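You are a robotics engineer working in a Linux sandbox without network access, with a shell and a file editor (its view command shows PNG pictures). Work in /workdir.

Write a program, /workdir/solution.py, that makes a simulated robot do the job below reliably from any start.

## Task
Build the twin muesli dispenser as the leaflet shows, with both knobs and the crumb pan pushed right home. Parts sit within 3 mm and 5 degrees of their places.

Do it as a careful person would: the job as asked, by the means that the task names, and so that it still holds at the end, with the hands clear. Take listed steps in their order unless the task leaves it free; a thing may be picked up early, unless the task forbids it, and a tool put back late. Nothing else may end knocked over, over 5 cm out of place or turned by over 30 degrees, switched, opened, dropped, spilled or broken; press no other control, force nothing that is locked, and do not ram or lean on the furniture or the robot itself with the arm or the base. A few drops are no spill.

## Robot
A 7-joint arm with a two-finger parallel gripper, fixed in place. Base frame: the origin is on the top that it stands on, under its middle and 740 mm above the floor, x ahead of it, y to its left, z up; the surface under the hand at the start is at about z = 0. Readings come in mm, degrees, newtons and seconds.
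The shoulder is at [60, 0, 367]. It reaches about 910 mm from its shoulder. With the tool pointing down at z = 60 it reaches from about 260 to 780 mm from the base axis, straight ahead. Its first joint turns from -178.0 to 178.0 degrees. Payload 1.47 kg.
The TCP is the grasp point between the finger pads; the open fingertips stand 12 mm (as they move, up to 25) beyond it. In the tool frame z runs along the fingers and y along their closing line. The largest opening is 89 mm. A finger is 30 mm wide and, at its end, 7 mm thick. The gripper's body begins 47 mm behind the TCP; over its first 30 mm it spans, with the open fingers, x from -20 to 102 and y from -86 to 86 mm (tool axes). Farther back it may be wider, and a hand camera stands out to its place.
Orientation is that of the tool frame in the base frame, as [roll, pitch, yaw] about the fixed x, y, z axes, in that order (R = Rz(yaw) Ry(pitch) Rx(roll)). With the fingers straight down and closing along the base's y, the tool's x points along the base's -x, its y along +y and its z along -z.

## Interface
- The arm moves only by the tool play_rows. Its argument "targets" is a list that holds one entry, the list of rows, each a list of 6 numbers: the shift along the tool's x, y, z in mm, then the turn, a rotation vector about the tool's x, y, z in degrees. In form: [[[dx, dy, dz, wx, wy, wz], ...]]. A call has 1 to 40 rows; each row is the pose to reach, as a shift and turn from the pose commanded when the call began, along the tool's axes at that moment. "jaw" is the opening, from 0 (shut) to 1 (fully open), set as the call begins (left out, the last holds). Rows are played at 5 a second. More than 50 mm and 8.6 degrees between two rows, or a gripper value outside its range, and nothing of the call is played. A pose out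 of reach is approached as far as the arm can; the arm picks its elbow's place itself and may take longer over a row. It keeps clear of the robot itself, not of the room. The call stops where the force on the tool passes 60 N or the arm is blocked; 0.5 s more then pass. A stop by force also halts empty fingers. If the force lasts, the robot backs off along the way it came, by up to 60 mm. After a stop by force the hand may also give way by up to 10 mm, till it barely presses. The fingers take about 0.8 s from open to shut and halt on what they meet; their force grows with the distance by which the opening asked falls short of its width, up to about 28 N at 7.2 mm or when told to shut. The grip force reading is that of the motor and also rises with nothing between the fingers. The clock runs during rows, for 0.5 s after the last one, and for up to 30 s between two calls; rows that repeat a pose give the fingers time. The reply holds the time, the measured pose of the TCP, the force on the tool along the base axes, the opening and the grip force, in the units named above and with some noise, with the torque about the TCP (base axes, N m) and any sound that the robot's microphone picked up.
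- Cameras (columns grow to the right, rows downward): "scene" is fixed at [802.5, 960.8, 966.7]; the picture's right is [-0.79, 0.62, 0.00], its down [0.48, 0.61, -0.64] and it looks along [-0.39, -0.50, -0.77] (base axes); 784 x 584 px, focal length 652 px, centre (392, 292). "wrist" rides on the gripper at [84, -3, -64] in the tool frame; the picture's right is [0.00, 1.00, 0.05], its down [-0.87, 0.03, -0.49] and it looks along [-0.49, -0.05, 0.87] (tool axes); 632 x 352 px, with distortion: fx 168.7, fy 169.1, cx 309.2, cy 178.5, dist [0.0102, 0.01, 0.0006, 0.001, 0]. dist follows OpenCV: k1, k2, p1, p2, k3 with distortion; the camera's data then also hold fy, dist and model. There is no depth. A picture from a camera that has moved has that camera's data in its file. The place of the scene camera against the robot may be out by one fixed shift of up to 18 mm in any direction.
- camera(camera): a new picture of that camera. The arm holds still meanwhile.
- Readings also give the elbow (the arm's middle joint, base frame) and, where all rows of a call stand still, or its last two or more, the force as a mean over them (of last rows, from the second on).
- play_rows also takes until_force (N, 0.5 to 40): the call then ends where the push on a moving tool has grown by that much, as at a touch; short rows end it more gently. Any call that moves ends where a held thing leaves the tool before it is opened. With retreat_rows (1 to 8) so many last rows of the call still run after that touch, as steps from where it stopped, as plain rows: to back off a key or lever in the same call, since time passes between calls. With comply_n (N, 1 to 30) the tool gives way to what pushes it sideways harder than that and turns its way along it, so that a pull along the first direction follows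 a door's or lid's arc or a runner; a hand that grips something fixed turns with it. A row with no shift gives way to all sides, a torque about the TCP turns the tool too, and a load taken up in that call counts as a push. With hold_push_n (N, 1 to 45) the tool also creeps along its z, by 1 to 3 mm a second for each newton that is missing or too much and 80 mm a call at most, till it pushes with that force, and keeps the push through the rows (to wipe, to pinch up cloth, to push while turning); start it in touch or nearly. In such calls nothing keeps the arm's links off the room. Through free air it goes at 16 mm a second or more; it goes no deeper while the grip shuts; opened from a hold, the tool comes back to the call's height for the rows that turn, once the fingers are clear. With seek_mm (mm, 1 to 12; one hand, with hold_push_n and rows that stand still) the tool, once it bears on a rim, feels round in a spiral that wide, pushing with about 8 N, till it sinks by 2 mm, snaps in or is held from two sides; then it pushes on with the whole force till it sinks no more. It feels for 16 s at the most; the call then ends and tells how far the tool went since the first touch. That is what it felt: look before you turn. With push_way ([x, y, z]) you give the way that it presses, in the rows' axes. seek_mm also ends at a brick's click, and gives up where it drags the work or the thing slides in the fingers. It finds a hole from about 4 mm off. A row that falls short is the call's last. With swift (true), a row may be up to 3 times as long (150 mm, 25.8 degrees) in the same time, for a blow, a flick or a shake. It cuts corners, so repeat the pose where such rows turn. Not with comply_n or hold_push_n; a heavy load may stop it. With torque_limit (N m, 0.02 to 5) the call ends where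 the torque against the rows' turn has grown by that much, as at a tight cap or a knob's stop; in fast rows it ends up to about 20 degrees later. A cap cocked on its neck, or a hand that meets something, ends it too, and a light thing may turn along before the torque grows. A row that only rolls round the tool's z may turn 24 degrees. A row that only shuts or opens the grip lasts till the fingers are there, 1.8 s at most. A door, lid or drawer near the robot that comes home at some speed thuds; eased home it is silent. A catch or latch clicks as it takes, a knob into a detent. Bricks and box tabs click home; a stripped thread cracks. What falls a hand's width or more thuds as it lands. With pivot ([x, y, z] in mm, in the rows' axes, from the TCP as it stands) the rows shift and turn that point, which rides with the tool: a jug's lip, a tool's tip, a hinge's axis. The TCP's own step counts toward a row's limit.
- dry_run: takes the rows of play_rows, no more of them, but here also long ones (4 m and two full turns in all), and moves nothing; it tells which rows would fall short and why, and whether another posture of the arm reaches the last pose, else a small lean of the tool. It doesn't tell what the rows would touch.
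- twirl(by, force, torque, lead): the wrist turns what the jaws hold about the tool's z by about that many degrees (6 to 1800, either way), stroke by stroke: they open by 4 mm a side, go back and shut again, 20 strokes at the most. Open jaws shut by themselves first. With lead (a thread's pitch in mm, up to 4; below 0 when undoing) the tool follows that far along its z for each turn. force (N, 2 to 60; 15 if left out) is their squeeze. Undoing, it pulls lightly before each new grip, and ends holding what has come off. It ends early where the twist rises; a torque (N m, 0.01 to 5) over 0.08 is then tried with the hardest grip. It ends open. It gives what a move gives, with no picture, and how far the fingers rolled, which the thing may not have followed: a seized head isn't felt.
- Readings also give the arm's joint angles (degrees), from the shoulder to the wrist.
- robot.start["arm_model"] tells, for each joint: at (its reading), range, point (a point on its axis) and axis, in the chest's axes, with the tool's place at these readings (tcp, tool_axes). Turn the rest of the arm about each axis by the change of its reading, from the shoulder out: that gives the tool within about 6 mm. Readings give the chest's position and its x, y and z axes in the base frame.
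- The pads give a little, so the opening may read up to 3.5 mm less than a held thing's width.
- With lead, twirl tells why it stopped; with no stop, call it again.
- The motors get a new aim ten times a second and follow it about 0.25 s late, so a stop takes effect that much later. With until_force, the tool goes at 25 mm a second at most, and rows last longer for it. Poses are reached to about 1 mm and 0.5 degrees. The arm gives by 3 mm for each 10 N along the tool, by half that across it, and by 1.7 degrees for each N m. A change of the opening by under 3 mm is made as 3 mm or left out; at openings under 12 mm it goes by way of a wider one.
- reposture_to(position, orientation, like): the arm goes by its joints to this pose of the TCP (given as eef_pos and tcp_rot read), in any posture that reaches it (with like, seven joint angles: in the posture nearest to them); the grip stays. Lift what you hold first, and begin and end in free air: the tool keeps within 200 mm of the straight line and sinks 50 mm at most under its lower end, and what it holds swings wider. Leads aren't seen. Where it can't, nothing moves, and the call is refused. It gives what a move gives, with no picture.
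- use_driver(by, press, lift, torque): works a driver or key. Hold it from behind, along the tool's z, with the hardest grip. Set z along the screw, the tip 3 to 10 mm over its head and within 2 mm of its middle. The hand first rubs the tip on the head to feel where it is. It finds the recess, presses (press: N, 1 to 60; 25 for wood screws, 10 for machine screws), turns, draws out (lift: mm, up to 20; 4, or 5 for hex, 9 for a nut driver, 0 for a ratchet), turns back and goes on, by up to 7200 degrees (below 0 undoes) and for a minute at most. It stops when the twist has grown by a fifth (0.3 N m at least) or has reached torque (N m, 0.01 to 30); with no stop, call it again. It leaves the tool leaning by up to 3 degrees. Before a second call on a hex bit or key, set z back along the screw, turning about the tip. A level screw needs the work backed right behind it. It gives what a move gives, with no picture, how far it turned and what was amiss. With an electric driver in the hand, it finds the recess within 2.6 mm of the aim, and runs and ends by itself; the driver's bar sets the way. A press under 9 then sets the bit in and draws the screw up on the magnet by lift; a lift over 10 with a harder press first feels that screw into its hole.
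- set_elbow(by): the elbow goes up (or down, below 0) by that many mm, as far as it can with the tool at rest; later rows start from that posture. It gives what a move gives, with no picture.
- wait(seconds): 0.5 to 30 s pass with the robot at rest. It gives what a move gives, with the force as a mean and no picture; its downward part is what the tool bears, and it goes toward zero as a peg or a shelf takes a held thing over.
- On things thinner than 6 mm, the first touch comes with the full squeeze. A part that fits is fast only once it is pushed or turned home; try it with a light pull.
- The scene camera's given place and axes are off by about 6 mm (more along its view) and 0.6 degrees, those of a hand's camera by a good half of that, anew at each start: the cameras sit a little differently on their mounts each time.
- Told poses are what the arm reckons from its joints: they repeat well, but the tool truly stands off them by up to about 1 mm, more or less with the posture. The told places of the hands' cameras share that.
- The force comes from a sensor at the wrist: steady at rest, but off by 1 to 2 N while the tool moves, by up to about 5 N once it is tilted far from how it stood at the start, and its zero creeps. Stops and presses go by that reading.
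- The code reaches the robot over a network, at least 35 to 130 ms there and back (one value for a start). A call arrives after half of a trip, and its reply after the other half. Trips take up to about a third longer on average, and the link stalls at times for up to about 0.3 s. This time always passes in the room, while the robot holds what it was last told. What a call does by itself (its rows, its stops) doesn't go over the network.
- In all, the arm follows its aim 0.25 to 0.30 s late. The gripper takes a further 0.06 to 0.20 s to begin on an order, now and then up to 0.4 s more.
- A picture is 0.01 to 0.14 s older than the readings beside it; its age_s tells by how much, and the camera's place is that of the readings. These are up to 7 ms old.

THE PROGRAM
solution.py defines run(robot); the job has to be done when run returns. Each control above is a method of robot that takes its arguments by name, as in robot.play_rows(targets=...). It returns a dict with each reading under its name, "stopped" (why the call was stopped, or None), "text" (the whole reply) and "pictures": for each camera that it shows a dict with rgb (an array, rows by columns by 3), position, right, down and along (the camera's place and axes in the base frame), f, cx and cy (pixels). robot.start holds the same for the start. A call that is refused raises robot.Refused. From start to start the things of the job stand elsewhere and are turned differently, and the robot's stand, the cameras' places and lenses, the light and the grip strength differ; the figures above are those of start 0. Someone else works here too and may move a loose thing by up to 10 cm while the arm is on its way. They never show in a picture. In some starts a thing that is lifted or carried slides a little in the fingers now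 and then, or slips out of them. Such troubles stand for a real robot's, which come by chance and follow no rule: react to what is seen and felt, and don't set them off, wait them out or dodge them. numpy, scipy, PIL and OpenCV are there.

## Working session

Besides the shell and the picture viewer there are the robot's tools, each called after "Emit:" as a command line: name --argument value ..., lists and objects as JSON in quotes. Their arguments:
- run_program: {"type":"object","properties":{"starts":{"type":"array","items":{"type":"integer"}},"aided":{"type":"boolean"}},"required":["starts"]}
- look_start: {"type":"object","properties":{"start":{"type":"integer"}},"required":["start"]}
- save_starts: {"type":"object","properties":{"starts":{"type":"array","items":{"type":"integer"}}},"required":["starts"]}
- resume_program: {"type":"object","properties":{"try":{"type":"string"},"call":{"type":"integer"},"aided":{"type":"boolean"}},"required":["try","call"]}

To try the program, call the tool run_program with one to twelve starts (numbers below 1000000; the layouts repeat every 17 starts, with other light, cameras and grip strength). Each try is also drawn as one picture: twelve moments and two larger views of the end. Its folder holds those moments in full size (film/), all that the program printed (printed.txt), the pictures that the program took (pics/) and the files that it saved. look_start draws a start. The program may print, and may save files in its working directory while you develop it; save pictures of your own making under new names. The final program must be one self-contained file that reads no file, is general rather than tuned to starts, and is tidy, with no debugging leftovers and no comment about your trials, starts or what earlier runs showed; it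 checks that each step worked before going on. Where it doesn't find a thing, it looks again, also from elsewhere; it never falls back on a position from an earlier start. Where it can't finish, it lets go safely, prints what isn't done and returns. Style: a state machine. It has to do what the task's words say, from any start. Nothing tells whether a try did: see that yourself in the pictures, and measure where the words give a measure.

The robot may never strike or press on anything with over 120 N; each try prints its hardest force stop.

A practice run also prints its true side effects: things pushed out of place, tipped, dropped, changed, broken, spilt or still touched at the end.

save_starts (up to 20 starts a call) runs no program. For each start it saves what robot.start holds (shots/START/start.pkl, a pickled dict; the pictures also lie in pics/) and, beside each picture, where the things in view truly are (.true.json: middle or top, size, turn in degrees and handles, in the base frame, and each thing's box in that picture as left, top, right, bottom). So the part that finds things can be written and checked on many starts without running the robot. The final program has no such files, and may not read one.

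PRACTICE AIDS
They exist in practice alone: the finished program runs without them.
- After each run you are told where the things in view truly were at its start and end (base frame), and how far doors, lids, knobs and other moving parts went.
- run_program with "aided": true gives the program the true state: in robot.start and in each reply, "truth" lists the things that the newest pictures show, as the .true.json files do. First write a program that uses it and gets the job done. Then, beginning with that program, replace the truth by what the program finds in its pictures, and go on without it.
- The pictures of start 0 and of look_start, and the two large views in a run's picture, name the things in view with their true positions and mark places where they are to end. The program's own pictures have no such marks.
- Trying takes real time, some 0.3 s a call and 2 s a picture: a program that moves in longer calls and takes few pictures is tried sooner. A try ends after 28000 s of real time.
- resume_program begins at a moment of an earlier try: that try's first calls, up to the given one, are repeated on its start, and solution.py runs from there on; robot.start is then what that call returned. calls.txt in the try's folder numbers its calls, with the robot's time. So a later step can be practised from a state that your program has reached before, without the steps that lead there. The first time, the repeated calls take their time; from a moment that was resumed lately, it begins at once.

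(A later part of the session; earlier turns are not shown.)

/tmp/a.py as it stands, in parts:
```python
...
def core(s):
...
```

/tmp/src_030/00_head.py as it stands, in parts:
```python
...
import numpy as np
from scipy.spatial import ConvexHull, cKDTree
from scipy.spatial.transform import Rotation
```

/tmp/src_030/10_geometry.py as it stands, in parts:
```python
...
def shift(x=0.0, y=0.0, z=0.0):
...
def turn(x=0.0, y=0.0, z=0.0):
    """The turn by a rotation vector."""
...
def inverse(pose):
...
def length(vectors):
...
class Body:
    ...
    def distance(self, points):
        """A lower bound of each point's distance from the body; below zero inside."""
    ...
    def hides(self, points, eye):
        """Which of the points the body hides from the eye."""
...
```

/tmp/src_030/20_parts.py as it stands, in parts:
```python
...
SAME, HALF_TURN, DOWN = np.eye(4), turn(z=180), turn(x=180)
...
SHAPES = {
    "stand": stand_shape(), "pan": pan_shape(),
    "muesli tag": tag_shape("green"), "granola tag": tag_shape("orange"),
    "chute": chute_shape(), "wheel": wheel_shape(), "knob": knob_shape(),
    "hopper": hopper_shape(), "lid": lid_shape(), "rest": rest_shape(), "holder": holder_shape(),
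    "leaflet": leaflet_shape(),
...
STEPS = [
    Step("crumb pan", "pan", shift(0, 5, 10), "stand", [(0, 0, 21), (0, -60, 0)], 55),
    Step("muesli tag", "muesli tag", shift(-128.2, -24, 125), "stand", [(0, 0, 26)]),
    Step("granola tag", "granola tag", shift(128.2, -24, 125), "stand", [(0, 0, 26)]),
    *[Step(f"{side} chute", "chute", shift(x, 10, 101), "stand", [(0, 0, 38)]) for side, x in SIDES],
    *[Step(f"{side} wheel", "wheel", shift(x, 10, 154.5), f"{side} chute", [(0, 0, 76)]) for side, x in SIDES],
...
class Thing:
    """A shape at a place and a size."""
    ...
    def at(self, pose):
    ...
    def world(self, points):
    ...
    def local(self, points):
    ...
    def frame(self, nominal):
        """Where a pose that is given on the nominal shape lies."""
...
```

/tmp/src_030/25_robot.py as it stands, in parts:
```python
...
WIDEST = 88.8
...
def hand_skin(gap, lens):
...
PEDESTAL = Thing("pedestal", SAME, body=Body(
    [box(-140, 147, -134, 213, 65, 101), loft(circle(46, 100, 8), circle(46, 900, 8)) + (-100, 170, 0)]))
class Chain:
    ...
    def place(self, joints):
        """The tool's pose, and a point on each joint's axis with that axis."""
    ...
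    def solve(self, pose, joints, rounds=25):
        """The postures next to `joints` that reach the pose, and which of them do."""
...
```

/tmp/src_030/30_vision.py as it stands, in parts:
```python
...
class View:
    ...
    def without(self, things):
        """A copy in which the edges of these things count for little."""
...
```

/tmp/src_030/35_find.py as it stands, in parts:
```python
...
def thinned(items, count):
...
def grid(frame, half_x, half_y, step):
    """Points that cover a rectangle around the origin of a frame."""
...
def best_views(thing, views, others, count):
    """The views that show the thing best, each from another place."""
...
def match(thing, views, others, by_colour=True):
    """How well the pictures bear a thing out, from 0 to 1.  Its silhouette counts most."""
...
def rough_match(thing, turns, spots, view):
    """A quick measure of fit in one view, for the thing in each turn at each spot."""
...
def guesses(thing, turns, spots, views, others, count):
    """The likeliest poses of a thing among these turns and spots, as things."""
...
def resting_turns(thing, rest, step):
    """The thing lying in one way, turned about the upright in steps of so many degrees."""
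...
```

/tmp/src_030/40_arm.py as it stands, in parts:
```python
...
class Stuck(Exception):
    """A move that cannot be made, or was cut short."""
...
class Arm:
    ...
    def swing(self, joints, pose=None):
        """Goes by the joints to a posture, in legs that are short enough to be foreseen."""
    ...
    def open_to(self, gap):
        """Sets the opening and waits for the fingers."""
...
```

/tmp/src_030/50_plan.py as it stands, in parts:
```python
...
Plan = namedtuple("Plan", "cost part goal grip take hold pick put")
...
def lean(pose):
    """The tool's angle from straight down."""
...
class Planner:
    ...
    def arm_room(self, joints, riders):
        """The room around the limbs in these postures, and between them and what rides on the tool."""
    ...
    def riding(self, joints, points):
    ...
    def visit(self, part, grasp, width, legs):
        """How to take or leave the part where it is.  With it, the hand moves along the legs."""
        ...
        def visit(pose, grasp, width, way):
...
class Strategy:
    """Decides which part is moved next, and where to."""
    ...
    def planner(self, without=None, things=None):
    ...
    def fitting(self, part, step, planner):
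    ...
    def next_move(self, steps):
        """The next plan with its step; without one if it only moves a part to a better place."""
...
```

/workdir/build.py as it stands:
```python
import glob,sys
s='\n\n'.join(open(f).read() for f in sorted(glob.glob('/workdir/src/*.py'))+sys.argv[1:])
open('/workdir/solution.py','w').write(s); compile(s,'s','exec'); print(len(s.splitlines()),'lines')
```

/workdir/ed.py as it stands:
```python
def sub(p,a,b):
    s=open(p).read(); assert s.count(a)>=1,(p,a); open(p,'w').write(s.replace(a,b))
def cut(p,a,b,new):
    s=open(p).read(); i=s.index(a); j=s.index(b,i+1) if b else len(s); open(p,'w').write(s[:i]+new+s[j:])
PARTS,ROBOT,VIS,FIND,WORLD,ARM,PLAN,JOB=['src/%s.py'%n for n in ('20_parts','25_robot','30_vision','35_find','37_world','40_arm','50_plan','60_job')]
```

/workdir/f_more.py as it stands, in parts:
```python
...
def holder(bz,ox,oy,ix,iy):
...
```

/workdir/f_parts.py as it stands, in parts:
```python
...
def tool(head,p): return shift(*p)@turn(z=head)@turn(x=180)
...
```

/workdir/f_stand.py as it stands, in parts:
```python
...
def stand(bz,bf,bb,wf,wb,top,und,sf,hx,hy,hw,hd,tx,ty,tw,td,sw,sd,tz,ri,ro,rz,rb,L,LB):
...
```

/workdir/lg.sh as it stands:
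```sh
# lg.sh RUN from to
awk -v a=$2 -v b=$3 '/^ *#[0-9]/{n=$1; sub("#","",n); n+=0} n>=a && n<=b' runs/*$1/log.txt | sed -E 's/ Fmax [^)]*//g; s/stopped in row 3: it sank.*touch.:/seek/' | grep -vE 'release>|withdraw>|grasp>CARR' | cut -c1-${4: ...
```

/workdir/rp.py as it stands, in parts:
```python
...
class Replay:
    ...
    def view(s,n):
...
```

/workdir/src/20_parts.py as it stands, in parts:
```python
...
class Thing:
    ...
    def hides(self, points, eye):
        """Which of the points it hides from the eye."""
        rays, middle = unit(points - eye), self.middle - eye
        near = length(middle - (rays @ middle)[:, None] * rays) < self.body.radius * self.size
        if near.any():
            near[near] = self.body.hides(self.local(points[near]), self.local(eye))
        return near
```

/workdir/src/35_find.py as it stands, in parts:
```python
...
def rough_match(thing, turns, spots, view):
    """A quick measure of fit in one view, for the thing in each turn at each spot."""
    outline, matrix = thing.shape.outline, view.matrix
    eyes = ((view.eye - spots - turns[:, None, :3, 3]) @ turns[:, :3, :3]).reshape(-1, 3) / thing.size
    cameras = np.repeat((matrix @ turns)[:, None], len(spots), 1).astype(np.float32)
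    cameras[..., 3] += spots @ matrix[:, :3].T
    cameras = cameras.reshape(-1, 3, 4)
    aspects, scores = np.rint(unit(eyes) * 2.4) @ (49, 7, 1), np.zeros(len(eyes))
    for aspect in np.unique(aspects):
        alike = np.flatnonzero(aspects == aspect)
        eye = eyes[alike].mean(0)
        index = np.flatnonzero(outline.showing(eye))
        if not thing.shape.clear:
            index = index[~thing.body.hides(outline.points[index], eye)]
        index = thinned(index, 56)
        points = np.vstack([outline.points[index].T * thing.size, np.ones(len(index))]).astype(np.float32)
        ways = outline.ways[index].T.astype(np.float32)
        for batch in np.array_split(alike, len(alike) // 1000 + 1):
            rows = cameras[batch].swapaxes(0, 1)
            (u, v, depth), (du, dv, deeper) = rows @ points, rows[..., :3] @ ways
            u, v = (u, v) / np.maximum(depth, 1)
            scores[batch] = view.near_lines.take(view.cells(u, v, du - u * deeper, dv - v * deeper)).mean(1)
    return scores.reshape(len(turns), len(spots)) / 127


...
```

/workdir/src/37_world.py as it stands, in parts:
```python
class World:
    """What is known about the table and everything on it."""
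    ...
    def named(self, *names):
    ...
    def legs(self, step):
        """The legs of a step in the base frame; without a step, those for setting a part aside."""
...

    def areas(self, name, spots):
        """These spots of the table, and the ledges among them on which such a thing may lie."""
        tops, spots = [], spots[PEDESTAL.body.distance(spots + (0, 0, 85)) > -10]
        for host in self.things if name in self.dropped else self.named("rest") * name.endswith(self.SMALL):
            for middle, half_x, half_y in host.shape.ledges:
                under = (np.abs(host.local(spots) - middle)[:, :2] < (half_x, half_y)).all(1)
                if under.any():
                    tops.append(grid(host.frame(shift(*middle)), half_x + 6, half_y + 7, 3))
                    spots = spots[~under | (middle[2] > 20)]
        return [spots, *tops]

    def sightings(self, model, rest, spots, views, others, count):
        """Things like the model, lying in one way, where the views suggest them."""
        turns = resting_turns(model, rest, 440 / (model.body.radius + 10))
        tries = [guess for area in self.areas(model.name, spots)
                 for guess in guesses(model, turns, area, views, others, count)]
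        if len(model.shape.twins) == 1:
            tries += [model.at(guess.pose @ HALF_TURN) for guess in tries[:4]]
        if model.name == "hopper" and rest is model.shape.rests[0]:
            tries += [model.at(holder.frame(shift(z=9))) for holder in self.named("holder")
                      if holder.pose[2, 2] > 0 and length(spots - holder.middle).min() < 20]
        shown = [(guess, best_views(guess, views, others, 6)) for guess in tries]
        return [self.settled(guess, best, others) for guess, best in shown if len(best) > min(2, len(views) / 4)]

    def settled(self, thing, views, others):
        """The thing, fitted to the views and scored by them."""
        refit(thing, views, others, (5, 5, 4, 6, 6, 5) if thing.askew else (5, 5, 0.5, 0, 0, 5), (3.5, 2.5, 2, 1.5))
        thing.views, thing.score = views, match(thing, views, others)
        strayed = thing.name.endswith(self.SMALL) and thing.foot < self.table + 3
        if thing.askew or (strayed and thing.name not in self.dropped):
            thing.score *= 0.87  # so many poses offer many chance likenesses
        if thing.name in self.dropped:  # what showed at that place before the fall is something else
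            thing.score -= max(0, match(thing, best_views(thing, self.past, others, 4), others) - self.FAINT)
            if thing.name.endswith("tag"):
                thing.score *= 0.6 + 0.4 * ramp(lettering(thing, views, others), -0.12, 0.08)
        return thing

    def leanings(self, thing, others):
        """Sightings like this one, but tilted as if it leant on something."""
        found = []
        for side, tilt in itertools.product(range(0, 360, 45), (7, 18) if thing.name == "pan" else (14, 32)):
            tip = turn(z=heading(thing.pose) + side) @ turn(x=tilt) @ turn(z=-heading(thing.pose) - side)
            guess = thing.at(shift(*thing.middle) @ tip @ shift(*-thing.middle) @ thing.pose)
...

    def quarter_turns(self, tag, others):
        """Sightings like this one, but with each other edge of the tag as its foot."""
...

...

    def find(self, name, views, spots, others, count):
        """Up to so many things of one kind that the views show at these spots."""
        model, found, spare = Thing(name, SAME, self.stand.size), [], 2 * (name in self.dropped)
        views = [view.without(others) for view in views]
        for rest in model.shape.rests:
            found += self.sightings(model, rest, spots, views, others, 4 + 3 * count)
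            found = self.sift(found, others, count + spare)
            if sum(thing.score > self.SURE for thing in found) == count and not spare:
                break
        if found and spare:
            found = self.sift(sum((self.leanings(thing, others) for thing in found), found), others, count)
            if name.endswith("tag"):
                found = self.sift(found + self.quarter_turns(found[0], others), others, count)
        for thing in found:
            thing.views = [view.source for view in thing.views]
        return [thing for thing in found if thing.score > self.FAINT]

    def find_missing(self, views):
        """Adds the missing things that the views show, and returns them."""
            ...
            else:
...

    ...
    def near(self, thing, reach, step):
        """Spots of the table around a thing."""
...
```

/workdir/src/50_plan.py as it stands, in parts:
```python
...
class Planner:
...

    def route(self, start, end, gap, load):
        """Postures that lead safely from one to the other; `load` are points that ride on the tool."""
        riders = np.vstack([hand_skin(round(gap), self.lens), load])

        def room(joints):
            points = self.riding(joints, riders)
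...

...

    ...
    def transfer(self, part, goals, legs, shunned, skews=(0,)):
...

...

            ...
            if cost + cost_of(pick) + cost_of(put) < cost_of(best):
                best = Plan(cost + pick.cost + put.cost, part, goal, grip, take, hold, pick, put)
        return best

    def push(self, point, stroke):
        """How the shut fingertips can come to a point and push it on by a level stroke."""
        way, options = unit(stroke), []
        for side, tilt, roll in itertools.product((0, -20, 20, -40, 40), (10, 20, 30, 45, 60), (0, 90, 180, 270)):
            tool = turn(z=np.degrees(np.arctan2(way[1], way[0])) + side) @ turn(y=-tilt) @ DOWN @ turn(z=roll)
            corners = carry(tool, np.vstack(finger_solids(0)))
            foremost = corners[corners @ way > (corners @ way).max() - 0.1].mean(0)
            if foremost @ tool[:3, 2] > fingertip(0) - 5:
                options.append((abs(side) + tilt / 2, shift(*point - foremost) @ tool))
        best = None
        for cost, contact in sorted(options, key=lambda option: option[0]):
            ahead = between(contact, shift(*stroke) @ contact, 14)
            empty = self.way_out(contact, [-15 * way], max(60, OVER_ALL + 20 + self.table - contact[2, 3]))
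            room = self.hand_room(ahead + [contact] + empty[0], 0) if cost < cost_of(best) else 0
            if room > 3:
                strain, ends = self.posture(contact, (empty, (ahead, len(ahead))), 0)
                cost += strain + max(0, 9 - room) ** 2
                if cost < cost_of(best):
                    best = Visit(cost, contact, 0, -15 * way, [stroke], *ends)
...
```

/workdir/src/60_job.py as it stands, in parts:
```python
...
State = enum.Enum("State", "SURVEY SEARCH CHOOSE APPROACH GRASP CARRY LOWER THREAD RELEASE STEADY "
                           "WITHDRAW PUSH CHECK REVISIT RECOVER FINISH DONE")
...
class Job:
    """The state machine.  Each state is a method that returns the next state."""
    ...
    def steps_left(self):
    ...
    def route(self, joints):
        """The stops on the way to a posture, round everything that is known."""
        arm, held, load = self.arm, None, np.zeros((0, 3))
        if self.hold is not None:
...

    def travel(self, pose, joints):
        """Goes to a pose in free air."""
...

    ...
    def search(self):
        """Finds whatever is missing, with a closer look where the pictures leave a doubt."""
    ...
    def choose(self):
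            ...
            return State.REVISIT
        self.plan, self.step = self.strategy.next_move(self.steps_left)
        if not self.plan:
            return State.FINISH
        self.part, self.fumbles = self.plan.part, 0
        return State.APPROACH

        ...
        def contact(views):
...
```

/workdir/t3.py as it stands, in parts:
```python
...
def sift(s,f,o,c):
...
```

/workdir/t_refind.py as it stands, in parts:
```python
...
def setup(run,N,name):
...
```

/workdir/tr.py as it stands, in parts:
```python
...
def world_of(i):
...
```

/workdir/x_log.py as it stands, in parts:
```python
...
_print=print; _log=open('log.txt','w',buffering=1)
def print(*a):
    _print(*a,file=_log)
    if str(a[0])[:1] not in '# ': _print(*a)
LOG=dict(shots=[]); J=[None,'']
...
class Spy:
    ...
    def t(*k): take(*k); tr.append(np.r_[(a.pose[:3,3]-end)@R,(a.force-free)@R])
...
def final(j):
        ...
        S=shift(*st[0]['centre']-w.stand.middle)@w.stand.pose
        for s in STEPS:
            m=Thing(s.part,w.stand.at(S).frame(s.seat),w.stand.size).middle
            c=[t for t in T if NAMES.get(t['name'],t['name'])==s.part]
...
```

View /workdir/v/a.png

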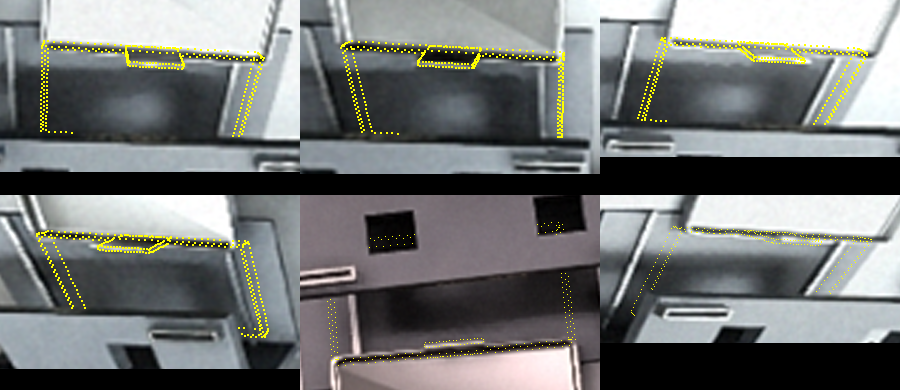

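```bash
cd /workdir; export OMP_NUM_THREADS=1 OPENBLAS_NUM_THREADS=1; cat > /tmp/e.py <<'E'
from ed import *
sub('src/00_head.py','from scipy.spatial import','from scipy.optimize import linprog\nfrom scipy.spatial import')
cut(WORLD,'    def areas(','    def settled(','''    def areas(self, name, spots):
        """These spots of the table, and the higher ones among them at which such a thing may lie."""
        tops, spots = [], spots[PEDESTAL.body.distance(spots + (0, 0, 85)) > -10]
        for host in self.things if name in self.dropped else self.named("rest") * name.endswith(self.SMALL):
            for middle, half_x, half_y in host.shape.ledges:
                under = (np.abs(host.local(spots) - middle)[:, :2] < (half_x, half_y)).all(1)
                if under.any():
                    tops.append(grid(host.frame(shift(*middle)), half_x + 6, half_y + 7, 3))
                    spots = spots[~under | (middle[2] > 20)]
        if name in self.dropped:
            gaps = np.min([thing.body.distance(thing.local(spots)) for thing in self.things], 0)
            tops.append(spots[gaps < SHAPES[name].body.radius] + (0, 0, 9))
        return [area for area in (spots, *tops) if len(area)]

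    def sightings(self, model, rest, spots, views, others, count):
        """Things like the model, lying in one way, where the views suggest them."""
        turns = resting_turns(model, rest, 440 / (model.body.radius + 10))
        tries = [guess for area in self.areas(model.name, spots)
                 for guess in guesses(model, turns, area, views, others, count)]
        if len(model.shape.twins) == 1:
            tries += [model.at(guess.pose @ HALF_TURN) for guess in tries[:4]]
        if model.name == "hopper" and rest is model.shape.rests[0]:
            tries += [model.at(holder.frame(shift(z=9))) for holder in self.named("holder")
                      if holder.pose[2, 2] > 0 and length(spots - holder.middle).min() < 20]
        shown = [(guess, best_views(guess, views, others, 6)) for guess in tries]
        found = [self.settled(guess, best, others) for guess, best in shown if len(best) > min(2, len(views) / 4)]
        if model.name not in self.dropped:
            return found
        beds = [self.bedded(thing, others) for thing in found]
        return ([thing for thing, bed in zip(found, beds) if thing.middle[2] < bed.middle[2] + 2.5]
                + [self.settled(bed, thing.views, others) for thing, bed in zip(found, beds) if bed.askew])

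    def bedded(self, thing, others):
        """The thing as it would come to lie on the table and on whatever else is under it."""
        points, middle = thing.world(thinned(thing.shape.skin, 400)), thing.world(thing.shape.core.mean(0))
        levels = np.arange(max(self.table, thing.foot - 30), thing.foot + 32)
        columns, ground = points[:, None] * (1, 1, 0) + np.outer(levels - 0.5, (0, 0, 1)), levels[0]
        for other in others:
            if length(other.middle - middle) < other.body.radius + thing.body.radius + 30:
                inside = other.body.distance(other.local(columns)) < 0
                ground = np.maximum(ground, np.where(inside, levels, levels[0]).max(1))
        arms = np.column_stack([np.ones(len(points)), (points - middle)[:, :2]])
        rise, x, y = linprog((1, 0, 0), -arms, points[:, 2] - ground, bounds=[(None, None), *[(-0.7, 0.7)] * 2]).x
        bed = thing.at(shift(*middle + (0, 0, rise)) @ turn(*np.degrees([y, -x])) @ shift(*-middle) @ thing.pose)
        bed.askew = np.hypot(x, y) > 0.03
        return bed

''')
cut(WORLD,'    def leanings(','    def quarter_turns(','')
cut(WORLD,'    def find(self','    def find_missing(','''    def find(self, name, views, spots, others, count):
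        """Up to so many things of one kind that the views show at these spots."""
        model, found = Thing(name, SAME, self.stand.size), []
        views = [view.without(others) for view in views]
        for rest in model.shape.rests:
            found = self.sift(found + self.sightings(model, rest, spots, views, others, 4 + 3 * count), others, count)
            if sum(thing.score > self.SURE for thing in found) == count and name not in self.dropped:
                break
        if found and name in self.dropped and name.endswith("tag"):
            found = self.sift(found + self.quarter_turns(found[0], others), others, count)
        for thing in found:
            thing.views = [view.source for view in thing.views]
        return [thing for thing in found if thing.score > self.FAINT]

''')
E
PYTHONPATH=. python3 /tmp/e.py; cat > t_drops.py <<'E'
"""repeat every search after a drop"""
from t_refind import *
import re
k=0
for f in sorted(sum([glob.glob(f'runs/{a}*/log.txt') for a in sys.argv[2:]],[])):
    name=None; lost=False
    for l in open(f):
        m=re.search(r'== (?:park |left |right |crumb )?(.*) cost',l)
        if m: name=m[1]; lost=False
        if re.match(r'DROP|\w+: .*left the tool',l): lost=True
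        m=re.match(r'#(\d+) search>',l)
        if m and lost:
            lost=False; k+=1
            if str(k%2) not in sys.argv[1]: continue
            R,w,V,T=setup(f[5:-8],int(m[1]),name)
            if not T: print(f[5:-8],m[1],name,'gone'); continue
            t0=time.process_time(); F=w.find_missing(V)
            print(f[5:-8],m[1],name,'tilt',T['tilt'],'foot %.0f'%(T['foot_top_z'][0]-w.table),[f"{length(t.middle-T['centre']):.0f}mm {lean(t.pose@DOWN):.0f}° {'askew'*bool(t.askew)}" for t in F],np.round(w.log,2),'%.0fs'%(time.process_time()-t0),flush=True)
E
(python3 t_drops.py 0 030 031 034 > a.txt 2>&1 & python3 t_drops.py 1 030 031 034 > b.txt 2>&1; wait); sort a.txt b.txt
```

```text
030_start56 174 muesli tag tilt 90 foot 6 ['2mm 90° '] [0.55] 13s
031_start41 116 pan tilt 0 foot 1 ['1mm 0° '] [0.69 0.4  0.38] 31s
031_start41 292 granola tag tilt 90 foot 1 ['1mm 90° '] [0.44] 17s
031_start41 617 knob tilt 90 foot 7 ['2mm 0° '] [0.6  0.25 0.17] 32s
031_start45 365 chute tilt 90 foot -740 [] [0.1  0.08 0.04] 49s
031_start53 167 muesli tag tilt 95 foot 1 ['1mm 96° askew'] [0.68] 14s
031_start53 704 hopper tilt 80 foot -7 ['1mm 80° askew'] [0.45 0.23 0.21] 92s
031_start66 110 pan tilt 0 foot 1 ['1mm 0° '] [0.66 0.37 0.32] 33s
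031_start66 154 pan tilt 4 foot 1 ['6mm 0° '] [0.58 0.42 0.26] 34s
031_start66 892 lid tilt 0 foot 1 ['2mm 0° '] [0.84 0.38 0.32] 16s
034_start51 284 granola tag tilt 93 foot 1 ['5mm 90° '] [0.44] 21s
034_start51 499 chute tilt 90 foot 1 ['1mm 90° '] [0.61 0.19 0.18] 46s
034_start54 110 pan tilt 7 foot -0 ['3mm 0° '] [0.59 0.42 0.36] 37s
034_start55 159 lid tilt 0 foot 1 ['2mm 0° '] [0.81 0.39 0.32] 17s
034_start55 205 muesli tag tilt 90 foot 1 ['2mm 90° '] [0.64] 16s
034_start55 469 chute tilt 80 foot -3 ['4mm 80° askew'] [0.61 0.13 0.11] 54s
034_start55 967 hopper tilt 84 foot -3 ['1mm 83° askew'] [0.43 0.23 0.22] 96s
034_start57 383 chute tilt 87 foot -1 ['2mm 87° askew'] [0.6  0.12 0.03] 62s
034_start57 494 wheel tilt 90 foot -750 [] [0.11 0.05 0.05] 19s
```

```bash
cd /workdir; export OMP_NUM_THREADS=1 OPENBLAS_NUM_THREADS=1; cat > /tmp/e.py <<'E'
from ed import *
sub(WORLD,'if thing.middle[2] < bed.middle[2] + 2.5]','if thing.foot < bed.foot + 2.5]')
E
PYTHONPATH=. python3 /tmp/e.py; cat > x_drop.py <<'E'
# ---- DEV: drop parts on the lift or on the way
DROPS=dict(pan=3,tag=1,chute=0,wheel=0,knob=0,hopper=1,lid=2); STOP_AT='chute'; _done=Counter(); _grasp=Job.grasp; _rng=[]
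def grasp(s):
    r=_grasp(s); a=s.arm
    if not _rng: _rng.append(np.random.default_rng(int(a.robot.start['pictures']['scene']['rgb'].sum())))
    g=_rng[0]
    if _done[s.part.name]<DROPS[s.part.name.split()[-1]] and abs(a.pose[2,1])<.4:
        _done[s.part.name]+=1; u=g.uniform(-.4,.6)
        if u>0:
            to=s.route(s.plan.put.loaded[1])[0]; u*=min(1,300/max(1,length((a.chain.place(to)[0]-a.pose)[:3,3]))); a.swing(a.joints+u*(to-a.joints)); s.way_back=[]
        a.open_to(min(WIDEST,a.gap+14)); a.open_to(0); print('# DROP'); print('DROP '+s.part.name,) if 0 else _print('DROP',file=_log); raise Stuck('dropped')
    return r
Job.grasp=grasp
_choose=Job.choose
Job.choose=lambda s: State.DONE if s.steps_left and s.steps_left[0].part==STOP_AT else _choose(s)
E
python3 - <<'E'
from ed import *
sub('x_log.py',"        for s in STEPS:\n","        for s in [s for s in STEPS if s.label in w.seated]:\n")
sub('x_log.py',"    if str(a[0])[:1] not in '# ': _print(*a)","    if str(a[0])[:1] not in '# ' and 'dropped' not in a[0]: _print(*a)")
E
python3 build.py x_log.py x_drop.py
```

```text
2369 lines
```

Emit:
run_program --starts '[54,59,60,61,63,65]' --aided true

```text
start 54: the program ran to its end; ended at 305 s after 162 calls; force stops 0; side effects: none; picture: runs/035_start54/film.png
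truly, at the start (base frame, mm): crumb pan middle [421.0, 220.0, 8.0], turned -73.0 degrees; muesli tag middle [401.0, 502.0, 19.0], turned -81.0 degrees; chute middle [201.0, -33.0, 37.0], turned 56.0 degrees; paddle wheel middle [324.0, -42.0, 11.0], turned 99.0 degrees; portion knob middle [528.0, -169.0, 12.0], turned -156.0 degrees; hopper middle [321.0, -186.0, 74.0], turned 132.0 degrees; hopper lid middle [498.0, 23.0, 7.0], turned -52.0 degrees; granola tag middle [470.0, -191.0, 19.0], turned 38.0 degrees; chute middle [71.0, 462.0, 37.0], turned -64.0 degrees; paddle wheel middle [367.0, 370.0, 11.0], turned 98.0 degrees; portion knob middle [409.0, 447.0, 12.0], turned 109.0 degrees; hopper middle [87.0, 658.0, 65.0], turned -44.0 degrees; hopper lid middle [320.0, 661.0, 7.0], turned 156.0 degrees; dispenser stand middle [252.0, 207.0, 59.0], turned 102.0 degrees; hopper holder middle [321.0, -186.0, 2.0], turned 132.0 degrees
truly, at the end (base frame, mm): crumb pan middle [388.0, 216.0, 14.0], turned -67.0 degrees; muesli tag middle [401.0, 502.0, 19.0], turned -81.0 degrees; chute middle [201.0, -33.0, 37.0], turned 56.0 degrees; paddle wheel middle [324.0, -42.0, 11.0], turned 99.0 degrees; portion knob middle [528.0, -169.0, 12.0], turned -156.0 degrees; hopper middle [321.0, -186.0, 74.0], turned 132.0 degrees; hopper lid middle [498.0, 23.0, 7.0], turned -52.0 degrees; granola tag middle [470.0, -191.0, 19.0], turned 38.0 degrees; chute middle [71.0, 462.0, 37.0], turned -64.0 degrees; paddle wheel middle [169.0, 414.0, 11.0], turned -135.0 degrees; portion knob middle [409.0, 447.0, 12.0], turned 109.0 degrees; hopper middle [87.0, 658.0, 65.0], turned -44.0 degrees; hopper lid middle [320.0, 661.0, 7.0], turned 156.0 degrees; hopper holder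 middle [181.0, 551.0, 2.0], turned -91.0 degrees; dispenser stand middle [252.0, 207.0, 59.0], turned 102.0 degrees; parts rest middle [399.0, 484.0, 2.0], turned 109.0 degrees
Not fitted: crumb pan, muesli tag, granola tag, left chute, right chute, left wheel, right wheel, left knob, right knob, left hopper, right hopper, left lid, right lid
END mem 1147

start 59: the program ran to its end; ended at 543 s after 247 calls; force stops 0; side effects: mu pan on the floor; mu pan was dropped, not set down; picture: runs/035_start59/film.png
truly, at the start (base frame, mm): crumb pan middle [598.0, -23.0, 10.0], turned 40.0 degrees; muesli tag middle [277.0, -396.0, 20.0], turned 11.0 degrees; chute middle [295.0, 153.0, 38.0], turned -62.0 degrees; paddle wheel middle [259.0, -75.0, 12.0], turned 25.0 degrees; portion knob middle [449.0, -245.0, 14.0], turned 79.0 degrees; hopper middle [144.0, -306.0, 65.0], turned -44.0 degrees; hopper lid middle [694.0, 140.0, 8.0], turned -129.0 degrees; granola tag middle [472.0, -189.0, 20.0], turned 78.0 degrees; chute middle [507.0, 397.0, 38.0], turned -161.0 degrees; paddle wheel middle [618.0, 289.0, 12.0], turned 35.0 degrees; portion knob middle [223.0, -397.0, 14.0], turned 12.0 degrees; hopper middle [614.0, 495.0, 34.0], turned -124.0 degrees; hopper lid middle [839.0, 296.0, 8.0], turned 81.0 degrees; dispenser stand middle [449.0, 90.0, 59.0], turned 53.0 degrees
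truly, at the end (base frame, mm): crumb pan middle [806.0, -630.0, -730.0], turned -77.0 degrees; muesli tag middle [277.0, -396.0, 20.0], turned 11.0 degrees; chute middle [206.0, 100.0, 15.0], turned -46.0 degrees; paddle wheel middle [259.0, -75.0, 12.0], turned 25.0 degrees; portion knob middle [449.0, -245.0, 14.0], turned 79.0 degrees; hopper middle [144.0, -306.0, 65.0], turned -44.0 degrees; hopper lid middle [694.0, 140.0, 8.0], turned -129.0 degrees; granola tag middle [472.0, -189.0, 20.0], turned 78.0 degrees; chute middle [507.0, 397.0, 38.0], turned -161.0 degrees; paddle wheel middle [618.0, 289.0, 12.0], turned 35.0 degrees; portion knob middle [223.0, -397.0, 14.0], turned 12.0 degrees; hopper middle [614.0, 495.0, 34.0], turned -124.0 degrees; hopper lid middle [839.0, 296.0, 8.0], turned 81.0 degrees; hopper holder middle [218.0, -205.0, 3.0], turned 47.0 degrees; parts rest middle [458.0, -208.0, 3.0], turned 79.0 degrees; parts rest middle [260.0, -391.0, 3.0], turned 12.0 degrees
GRASP: stopped in row 4: the held thing left the tool; the commanded pose is now the measured one
Not fitted: crumb pan, muesli tag, granola tag, left chute, right chute, left wheel, right wheel, left knob, right knob, left hopper, right hopper, left lid, right lid
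END mem 1000

start 60: the program crashed; ended at 841 s after 474 calls; force stops 0; side effects: mu pan was dropped, not set down; picture: runs/035_start60/film.png
truly, at the start (base frame, mm): crumb pan middle [559.0, 6.0, 17.0], turned 67.0 degrees; muesli tag middle [493.0, -138.0, 27.0], turned -130.0 degrees; chute middle [240.0, 60.0, 45.0], turned 62.0 degrees; paddle wheel middle [257.0, -65.0, 19.0], turned 61.0 degrees; portion knob middle [454.0, -183.0, 21.0], turned 58.0 degrees; hopper middle [104.0, -219.0, 81.0], turned -88.0 degrees; hopper lid middle [268.0, -374.0, 15.0], turned -129.0 degrees; granola tag middle [739.0, 192.0, 27.0], turned -122.0 degrees; chute middle [323.0, 212.0, 45.0], turned -150.0 degrees; paddle wheel middle [570.0, 260.0, 19.0], turned 71.0 degrees; portion knob middle [677.0, 150.0, 21.0], turned 72.0 degrees; hopper middle [430.0, 347.0, 72.0], turned -123.0 degrees; hopper lid middle [786.0, 394.0, 15.0], turned -166.0 degrees; parts rest middle [476.0, -153.0, 11.0], turned 56.0 degrees; dispenser stand middle [404.0, 87.0, 66.0], turned 59.0 degrees
truly, at the end (base frame, mm): crumb pan middle [399.0, 91.0, 27.0], turned 59.0 degrees; muesli tag middle [359.0, -29.0, 143.0], turned -121.0 degrees; chute middle [240.0, 60.0, 45.0], turned 62.0 degrees; paddle wheel middle [257.0, -65.0, 19.0], turned 61.0 degrees; portion knob middle [454.0, -183.0, 21.0], turned 58.0 degrees; hopper middle [104.0, -219.0, 81.0], turned -88.0 degrees; hopper lid middle [268.0, -374.0, 15.0], turned -129.0 degrees; granola tag middle [768.0, 185.0, 1.0], turned -120.0 degrees; chute middle [323.0, 212.0, 45.0], turned -150.0 degrees; portion knob middle [674.0, 151.0, 21.0], turned 73.0 degrees; hopper middle [430.0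, 347.0, 72.0], turned -123.0 degrees; hopper lid middle [786.0, 394.0, 15.0], turned -166.0 degrees; parts rest middle [696.0, 182.0, 11.0], turned 71.0 degrees; hopper holder middle [581.0, 370.0, 11.0], turned 65.0 degrees; dispenser stand middle [403.0, 89.0, 66.0], turned 59.0 degrees; parts rest middle [476.0, -153.0, 11.0], turned 56.0 degrees

END mem 1067
Traceback (most recent call last):
  File "solution.py", line 2348, in run
    try: Job(Spy(robot)).run()
         ~~~~~~~~~~~~~~~~~~~^^
  File "solution.py", line 1760, in run
    state = getattr(self, state.name.lower())()
  File "solution.py", line 2289, in g
    try: r=f(s); return r
           ~^^^
  File "solution.py", line 1980, in approach
    contact(self.look("wrist"))
    ~~~~~~~^^^^^^^^^^^^^^^^^^^^
  File "solution.py", line 1964, in contact
    if world.follow(part, views) < World.FAINT and len(views) > 1:
       ~~~~~~~~~~~~^^^^^^^^^^^^^
  File "solution.py", line 2301, in g
    t=s.stand if 'stand' in name else a[0]; p=s.seat(a[1]) if 'seat' in name else t.pose; m=t.at(p).middle; r=f(s,*a,**k)
                                                                                                              ~^^^^^^^^^^
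  File "solution.py", line 1172, in follow
    self.relocate(thing, views)
    ~~~~~~~~~~~~~^^^^^^^^^^^^^^
  File "solution.py", line 1177, in relocate
    for moved in self.find(thing.name, views, self.near(thing, 112, 4), self.others(thing), 1):
                 ~~~~~~~~~^^^^^^^^^^^^^^^^^^^^^^^^^^^^^^^^^^^^^^^^^^^^^^^^^^^^^^^^^^^^^^^^^^^^
  File "solution.py", line 1114, in find
    found = self.sift(found + self.sightings(model, rest, spots, views, others, 4 + 3 * count), others, count)
                              ~~~~~~~~~~~~~~^^^^^^^^^^^^^^^^^^^^^^^^^^^^^^^^^^^^^^^^^^^^^^^^^^
  File "solution.py", line 1046, in sightings
    for guess in guesses(model, turns, area, views, others, count)]
                 ~~~~~~~^^^^^^^^^^^^^^^^^^^^^^^^^^^^^^^^^^^^^^^^^^
  File "solution.py", line 869, in guesses
    scores[:, use] += rough_match(thing, turns, spots[use], view)
                      ~~~~~~~~~~~^^^^^^^^^^^^^^^^^^^^^^^^^^^^^^^^
  File "solution.py", line 851, in rough_match
    scores[batch] = view.near_lines.take(view.cells(u, v, du - u * deeper, dv - v * deeper)).mean(1)
                                         ~~~~~~~~~~^^^^^^^^^^^^^^^^^^^^^^^^^^^^^^^^^^^^^^^^
  File "solution.py", line 671, in cells
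    slants = cv2.phase(right, down).reshape(right.shape) * np.float32(self.SLANTS / np.pi) + 0.5
             ^^^^^^^^^^^^^^^^^^^^^^^^^^^^^^
AttributeError: 'NoneType' object has no attribute 'reshape'

start 61: the program ran to its end; ended at 388 s after 178 calls; force stops 0; side effects: mu pan on the floor; picture: runs/035_start61/film.png
truly, at the start (base frame, mm): crumb pan middle [448.0, -126.0, 18.0], turned 63.0 degrees; muesli tag middle [621.0, 38.0, 29.0], turned -145.0 degrees; chute middle [138.0, -219.0, 48.0], turned 0.0 degrees; paddle wheel middle [229.0, -226.0, 20.0], turned 67.0 degrees; portion knob middle [547.0, 227.0, 22.0], turned -4.0 degrees; hopper middle [17.0, -271.0, 85.0], turned 72.0 degrees; hopper lid middle [234.0, -406.0, 16.0], turned -7.0 degrees; granola tag middle [614.0, 212.0, 29.0], turned 177.0 degrees; chute middle [350.0, 258.0, 48.0], turned -27.0 degrees; paddle wheel middle [496.0, 154.0, 20.0], turned 37.0 degrees; portion knob middle [537.0, 24.0, 22.0], turned 55.0 degrees; hopper middle [446.0, 409.0, 76.0], turned 163.0 degrees; hopper lid middle [330.0, -283.0, 16.0], turned -119.0 degrees; dispenser stand middle [295.0, -21.0, 70.0], turned 60.0 degrees; parts rest middle [577.0, 40.0, 11.0], turned 45.0 degrees; parts rest middle [586.0, 222.0, 11.0], turned -4.0 degrees
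truly, at the end (base frame, mm): crumb pan middle [811.0, -253.0, -722.0], turned 51.0 degrees; muesli tag middle [621.0, 38.0, 29.0], turned -145.0 degrees; chute middle [138.0, -219.0, 48.0], turned 0.0 degrees; paddle wheel middle [229.0, -226.0, 20.0], turned 67.0 degrees; portion knob middle [547.0, 227.0, 22.0], turned -4.0 degrees; hopper middle [17.0, -271.0, 85.0], turned 72.0 degrees; hopper lid middle [234.0, -406.0, 16.0], turned -7.0 degrees; granola tag middle [614.0, 212.0, 29.0], turned 177.0 degrees; chute middle [350.0, 258.0, 48.0], turned -27.0 degrees; paddle wheel middle [496.0, 154.0, 20.0], turned 37.0 degrees; portion knob middle [537.0, 24.0, 22.0], turned 55.0 degrees; hopper middle [446.0, 409.0, 76.0], turned 163.0 degrees; hopper lid middle [330.0, -283.0, 16.0], turned -119.0 degrees; dispenser stand middle [295.0, -21.0, 70.0], turned 60.0 degrees; hopper holder middle [17.0, -271.0, 11.0], turned 72.0 degrees
Not fitted: crumb pan, muesli tag, granola tag, left chute, right chute, left wheel, right wheel, left knob, right knob, left hopper, right hopper, left lid, right lid
END mem 1166

start 63: the program did not end by itself; ended at 199 s after 109 calls; force stops 0; side effects: none; picture: runs/035_start63/film.png
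truly, at the start (base frame, mm): crumb pan middle [442.0, 301.0, 14.0], turned 98.0 degrees; muesli tag middle [438.0, -143.0, 24.0], turned -150.0 degrees; chute middle [196.0, 51.0, 42.0], turned 90.0 degrees; paddle wheel middle [393.0, 81.0, 17.0], turned 90.0 degrees; portion knob middle [510.0, 94.0, 18.0], turned 115.0 degrees; hopper middle [224.0, -66.0, 77.0], turned -88.0 degrees; hopper lid middle [400.0, 483.0, 13.0], turned -97.0 degrees; granola tag middle [486.0, 145.0, 24.0], turned -67.0 degrees; chute middle [160.0, 517.0, 42.0], turned 152.0 degrees; paddle wheel middle [284.0, 512.0, 17.0], turned 95.0 degrees; portion knob middle [369.0, -132.0, 18.0], turned 19.0 degrees; hopper middle [172.0, 639.0, 68.0], turned 89.0 degrees; hopper lid middle [369.0, 636.0, 13.0], turned 82.0 degrees; leaflet middle [-52.0, 642.0, 132.0], turned 102.0 degrees; dispenser stand middle [265.0, 304.0, 63.0], turned 96.0 degrees
truly, at the end (base frame, mm): crumb pan middle [442.0, 301.0, 14.0], turned 98.0 degrees; muesli tag middle [438.0, -143.0, 24.0], turned -150.0 degrees; chute middle [196.0, 51.0, 42.0], turned 90.0 degrees; paddle wheel middle [393.0, 81.0, 17.0], turned 90.0 degrees; portion knob middle [510.0, 94.0, 18.0], turned 115.0 degrees; hopper middle [224.0, -66.0, 77.0], turned -88.0 degrees; hopper lid middle [400.0, 483.0, 13.0], turned -97.0 degrees; granola tag middle [486.0, 145.0, 24.0], turned -67.0 degrees; chute middle [160.0, 517.0, 42.0], turned 152.0 degrees; paddle wheel middle [284.0, 512.0, 17.0], turned 95.0 degrees; portion knob middle [369.0, -132.0, 18.0], turned 19.0 degrees; hopper middle [172.0, 639.0, 68.0], turned 89.0 degrees; hopper lid middle [369.0, 636.0, 13.0], turned 82.0 degrees; parts rest middle [404.0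, -122.0, 8.0], turned 19.0 degrees; parts rest middle [489.0, 126.0, 8.0], turned 120.0 degrees; hopper holder middle [224.0, -66.0, 8.0], turned 92.0 degrees
GRASP: stopped in row 8: the held thing left the tool; the commanded pose is now the measured one

start 65: the program did not end by itself; ended at 234 s after 121 calls; force stops 0; side effects: none; picture: runs/035_start65/film.png
truly, at the start (base frame, mm): crumb pan middle [479.0, 16.0, 16.0], turned 89.0 degrees; muesli tag middle [360.0, -341.0, 27.0], turned 84.0 degrees; chute middle [226.0, -139.0, 46.0], turned 40.0 degrees; paddle wheel middle [307.0, -125.0, 18.0], turned 87.0 degrees; portion knob middle [424.0, -224.0, 20.0], turned 80.0 degrees; hopper middle [219.0, -316.0, 75.0], turned -131.0 degrees; hopper lid middle [529.0, 257.0, 14.0], turned 58.0 degrees; granola tag middle [484.0, -155.0, 27.0], turned -114.0 degrees; chute middle [287.0, 391.0, 46.0], turned -52.0 degrees; paddle wheel middle [362.0, 331.0, 18.0], turned 74.0 degrees; portion knob middle [389.0, -278.0, 20.0], turned -96.0 degrees; hopper middle [427.0, 463.0, 84.0], turned -93.0 degrees; hopper lid middle [617.0, 520.0, 14.0], turned 170.0 degrees; dispenser stand middle [306.0, 94.0, 68.0], turned 76.0 degrees
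truly, at the end (base frame, mm): crumb pan middle [484.0, 19.0, 16.0], turned 88.0 degrees; muesli tag middle [360.0, -341.0, 27.0], turned 84.0 degrees; chute middle [226.0, -139.0, 46.0], turned 40.0 degrees; paddle wheel middle [307.0, -125.0, 18.0], turned 87.0 degrees; portion knob middle [424.0, -224.0, 20.0], turned 80.0 degrees; hopper middle [219.0, -316.0, 75.0], turned -131.0 degrees; hopper lid middle [529.0, 257.0, 14.0], turned 58.0 degrees; granola tag middle [484.0, -155.0, 27.0], turned -114.0 degrees; chute middle [287.0, 391.0, 46.0], turned -52.0 degrees; paddle wheel middle [362.0, 331.0, 18.0], turned 74.0 degrees; portion knob middle [389.0, -278.0, 20.0], turned -96.0 degrees; hopper middle [427.0, 463.0, 84.0], turned -93.0 degrees; hopper lid middle [617.0, 520.0, 14.0], turned 170.0 degrees; parts rest middle [383.0, -317.0, 9.0], turned -96.0 degrees; hopper holder middle [168.0, -271.0, 9.0], turned 60.0 degrees; parts rest middle [444.0, -173.0, 9.0], turned 77.0 degrees
```

```bash
cd /workdir; free -m; ps aux --sort=-rss | head -4 | cut -c1-150; cat /sys/fs/cgroup/memory.events /sys/fs/cgroup/memory.max /sys/fs/cgroup/memory.peak 2>/dev/null | tr '\n' ' '; echo; for s in 54 59 60 61 63 65; do echo "--- $s $(stat -c %y runs/035_start$s/log.txt | cut -c12-19)"; done; for s in 63 65; do echo "--- $s"; tail -5 runs/035_start$s/log.txt | cut -c1-200; tail -3 runs/035_start$s/printed.txt; tail -2 runs/035_start$s/calls.txt; done
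```

```text
               total        used        free      shared  buff/cache   available
Mem:            3984         330        3683          13         190        3654
Swap:              0           0           0
USER       PID %CPU %MEM    VSZ   RSS TTY      STAT START   TIME COMMAND
root         1  0.3  0.3  66052 14128 ?        S<Ll 09:12   1:57 /process_api --firecracker-init --addr 0.0.0.0:2024 --max-ws-buffer-size 32768 --bloc
agent     9737  0.0  0.1   7112  4228 ?        R    19:07   0:00 ps aux --sort=-rss

--- 54 18:54:28
--- 59 18:58:16
--- 60 19:02:30
--- 61 18:55:38
--- 63 18:50:35
--- 65 18:50:56
--- 63
#78 approach>GRAS  pan[0.1,0.1,-0.2|56] pan[0,-0.1,0|57] pan[-0.1,-0.1,0|47]
    #81 play_rows stopped in row 8: the held thing left the tool; the commanded pose is  {'heard': 'thud'} F [-0.3, -0.2, 0.3]
#81 grasp>None gap 0.0 
GRASP: stopped in row 8: the held thing left the tool; the commanded pose is now the measured one
#83 recover>SEAR  
GRASP: stopped in row 8: the held thing left the tool; the commanded pose is now the measured one
108 198.8 s camera
109 198.9 s camera
--- 65
    #87 play_rows  {'heard': 'thud'} F [0.1, -0.1, 0.0]
# DROP
DROP
GRASP: dropped
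#89 recover>SEAR  
120 233.5 s camera
121 233.6 s camera
```

```bash
cd /workdir; for s in 54 59 60 61; do echo "--- $s"; sh lg.sh 035_start$s 0 9999 150 | grep -E "choose|search>|held thing|^DROP|APPROACH|SEARCH" | sed -E 's/(wheel|hopper|knob):[0-9]mm\|[0-9]+ //g'; done
```

```text
--- 54
#68 search>CHOO muesli tag:1mm|48 missing []  cpu144
#68 choose>APPR == crumb pan cost 7 w4 lean 0,0 
DROP
#115 search>CHOO granola tag:0mm|42 muesli tag:1mm|37 pan:5mm|61 missing []  cpu43
#115 choose>APPR == park wheel cost 37 w56 lean 15,45  cpu8
#160 choose>FINI  
--- 59
#63 search>CHOO missing []  cpu114
#63 choose>APPR == crumb pan cost 7 w4 lean 0,0 
DROP
#105 search>CHOO muesli tag:1mm|40 granola tag:1mm|42 missing []  cpu42
#105 choose>APPR == crumb pan cost 7 w4 lean 0,0 
DROP
#154 search>CHOO muesli tag:1mm|40 granola tag:1mm|42 missing []  cpu39
#154 choose>APPR == crumb pan cost 7 w4 lean 0,0 
DROP
#203 search>CHOO muesli tag:1mm|39 granola tag:1mm|33 pan:228mm|35 missing []  cpu74
#203 choose>APPR == park chute cost 4 w55 lean 0,0 
    #218 play_rows stopped in row 4: the held thing left the tool; the commanded pose is   F [0.0, -0.2, 0.5]
GRASP: stopped in row 4: the held thing left the tool; the commanded pose is now the measured one
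#245 search>CHOO muesli tag:1mm|39 granola tag:1mm|41 pan:259mm|100 missing []  cpu42
#245 choose>FINI  
--- 60
#58 search>CHOO missing []  cpu121
#58 choose>APPR == crumb pan cost 8 w4 lean 0,0 
DROP
#108 search>CHOO granola tag:1mm|21 missing []  cpu49
#108 choose>APPR == crumb pan cost 8 w4 lean 0,0 
DROP
#158 search>CHOO granola tag:1mm|23 missing []  cpu44
#158 choose>APPR == crumb pan cost 8 w4 lean 0,0 
DROP
#209 search>CHOO granola tag:1mm|22 muesli tag:1mm|49 missing []  cpu38
#209 choose>APPR == crumb pan cost 8 w4 lean 0,0 
#294 choose>APPR == muesli tag cost 3 w4 lean 0,0 
DROP
#345 search>CHOO granola tag:1mm|23 missing []  cpu19
#345 choose>APPR == muesli tag cost 3 w4 lean 0,0 
#411 choose>APPR == granola tag cost 1 w4 lean 0,0 
    #427 play_rows stopped in row 5: the held thing left the tool; the commanded pose is   F [-0.1, 0.0, -0.5]
GRASP: stopped in row 5: the held thing left the tool; the commanded pose is now the measured one
#460 search>CHOO missing []  cpu21
#460 choose>APPR == granola tag cost 130 w48 lean 30,60 
--- 61
#66 search>CHOO muesli tag:1mm|45 missing []  cpu131
#66 choose>APPR == crumb pan cost 6 w4 lean 0,0 
DROP
#117 search>CHOO granola tag:1mm|36 muesli tag:1mm|26 missing []  cpu51
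#117 choose>APPR == crumb pan cost 6 w4 lean 0,0 
DROP
#176 search>CHOO granola tag:1mm|36 muesli tag:1mm|31 pan:204mm|37 missing []  cpu54
#176 choose>FINI  
```

```bash
cd /workdir; export OMP_NUM_THREADS=1 OPENBLAS_NUM_THREADS=1; cat > /tmp/e.py <<'E'
from ed import *
sub(FIND,'''        index = thinned(index, 56)
''','''        index = thinned(index, 56) if len(index) else [0]
''')
sub(FIND,'''        scores[:, use] += rough_match(thing, turns, spots[use], view)
''','''        for batch in np.array_split(np.flatnonzero(use), len(turns) * use.sum() // 200000 + 1):
            scores[:, batch] += rough_match(thing, turns, spots[batch], view)
''')
sub(PARTS,'''        if near.any():
            near[near] = self.body.hides(self.local(points[near]), self.local(eye))
        return near''','''        index = np.flatnonzero(near)
        for first in range(0, len(index), 4000):
            batch = index[first:first + 4000]
            near[batch] = self.body.hides(self.local(points[batch]), self.local(eye))
        return near''')
sub(PLAN,'''                best = Plan(cost + pick.cost + put.cost, part, goal, grip, take, hold, pick, put)
        return best
''','''                best = Plan(cost + pick.cost + put.cost, part, goal, grip, take, hold, pick, put)
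        return best

    def lowered(self, plan):
        """The same plan with the part carried no higher than its way calls for."""
        def at_height(visit, height):
            pose = shift(z=height - visit.loaded[0][2, 3]) @ visit.loaded[0]
            return visit._replace(loaded=(pose, self.chain.solve(pose, visit.loaded[1])[0]))

        def room(joints):
            return min(self.room(self.riding(joints, riders), 40), self.arm_room(joints, riders))

        visits, riders = (plan.pick, plan.put), self.riders(plan.grip.width, plan.part, plan.hold)
        for height in np.arange(max(visit.contact[2, 3] + visit.legs[:, 2].sum() for visit in visits) + 12,
                                min(visit.loaded[0][2, 3] for visit in visits) - 50, 20):
            pick, put = (at_height(visit, height) for visit in visits)
            joints = np.linspace(pick.loaded[1], put.loaded[1], 60)
            if room(joints) > np.clip(room(joints[[0, -1]]) - 2, 20, 30):
                return plan._replace(pick=pick, put=put)
        return plan
''')
sub(PLAN,'''    def route(self, start, end, gap, load):
        """Postures that lead safely from one to the other; `load` are points that ride on the tool."""
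        riders = np.vstack([hand_skin(round(gap), self.lens), load])

''','''    def riders(self, gap, part, hold):
        """Points of the hand and of the part that it holds, if any, in the tool's frame."""
        load = [] if hold is None else [part.at(inverse(hold)).world(thinned(part.shape.skin, 300))]
        return np.vstack([hand_skin(round(gap), self.lens), *load])

    def route(self, start, end, riders):
        """Postures that lead safely from one to the other."""
''')
cut(JOB,"        arm, held, load = self.arm, None","    def travel(",'''        planner = self.strategy.planner(None if self.hold is None else self.part)
        return planner.route(self.arm.joints, joints, planner.riders(self.arm.gap, self.part, self.hold))

''')
sub(JOB,'''        self.plan, self.step = self.strategy.next_move(self.steps_left)
        if not self.plan:
            return State.FINISH
        self.part, self.fumbles = self.plan.part, 0
''','''        plan, self.step = self.strategy.next_move(self.steps_left)
        if not plan:
            return State.FINISH
        self.plan, self.part, self.fumbles = self.strategy.planner(plan.part).lowered(plan), plan.part, 0
''')
E
PYTHONPATH=. python3 /tmp/e.py; cat t_plan.py; python3 t_mem.py > a.txt & cat > t3.py <<'E'
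from rp import *
for i in range(17):
    arm,T,st=world_of(i); w=World(arm.mounts); w.things=T; w.stand=st; S=Strategy(arm,w); p=w.named('pan')[0]; P=S.planner(p); plan=S.fitting(p,STEPS[0],P); q=P.lowered(plan)
    print(i,round(q.pick.loaded[0][2,3]-q.pick.contact[2,3]),len(P.route(q.pick.loaded[1],q.put.loaded[1],P.riders(4,p,q.hold))),end=' | ')
E
python3 t3.py; wait; cat a.txt
```

```text
from tr import *
for i in map(int,sys.argv[1:]):
    arm,T,st=world_of(i); w=World(arm.mounts); w.stand,w.things=st,T; w.footprints=[t.world(t.body.corners) for t in T]; q=arm.joints; t0=time.time(); print(i,end=': ')
    S=Strategy(arm,w)
    for n in range(20):
        steps=[s for s in STEPS if s.label not in w.seated]
        if not steps: break
        r,step=S.next_move(steps)
        if r:
            p=r.part
            a=S.planner().route(q,r.pick.empty[1],r.pick.opening,np.zeros((0,3)))
            b=S.planner(p).route(r.pick.loaded[1],r.put.loaded[1],r.grip.width,p.at(inverse(r.hold)).world(thinned(p.shape.skin,300))); q=r.put.empty[1]
            if r.cost>30 or not a or not b or not step: print(('' if step else 'PARK ')+f"{p.name[:4]} {r.cost:.0f}(w{r.grip.width/p.size:.0f} L{lean(r.pick.contact):.0f},{lean(r.put.contact):.0f};{r.pick.cost:.0f},{r.put.cost:.0f} j5 {r.pick.empty[1][4]:.0f})",f"[{len(a) if a else 'X'}{len(b) if b else 'X'}]",end=' ')
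        else: step=steps[0]; p=w.loose(step.part)[0]; print(step.part,'NONE',end=' ')
        if step: p.pose=w.seat(step); w.seated[step.label]=p
        else: p.pose=r.goal
    print('t',round(time.time()-t0),flush=True)
0 44 1 | 1 44 1 | 2 42 1 | 3 181 1 | 4 42 1 | 5 44 1 | 6 45 1 | 7 42 1 | 8 42 1 | 9 42 1 | 10 44 1 | 11 43 1 | 12 42 1 | 13 180 1 | 14 44 1 | 15 42 1 | 16 43 1 | import 165
18 views 193
{'sees': 40, 'rough_match': 66, 'nearest_edges': 5} 501 113.96145443500001 []
```

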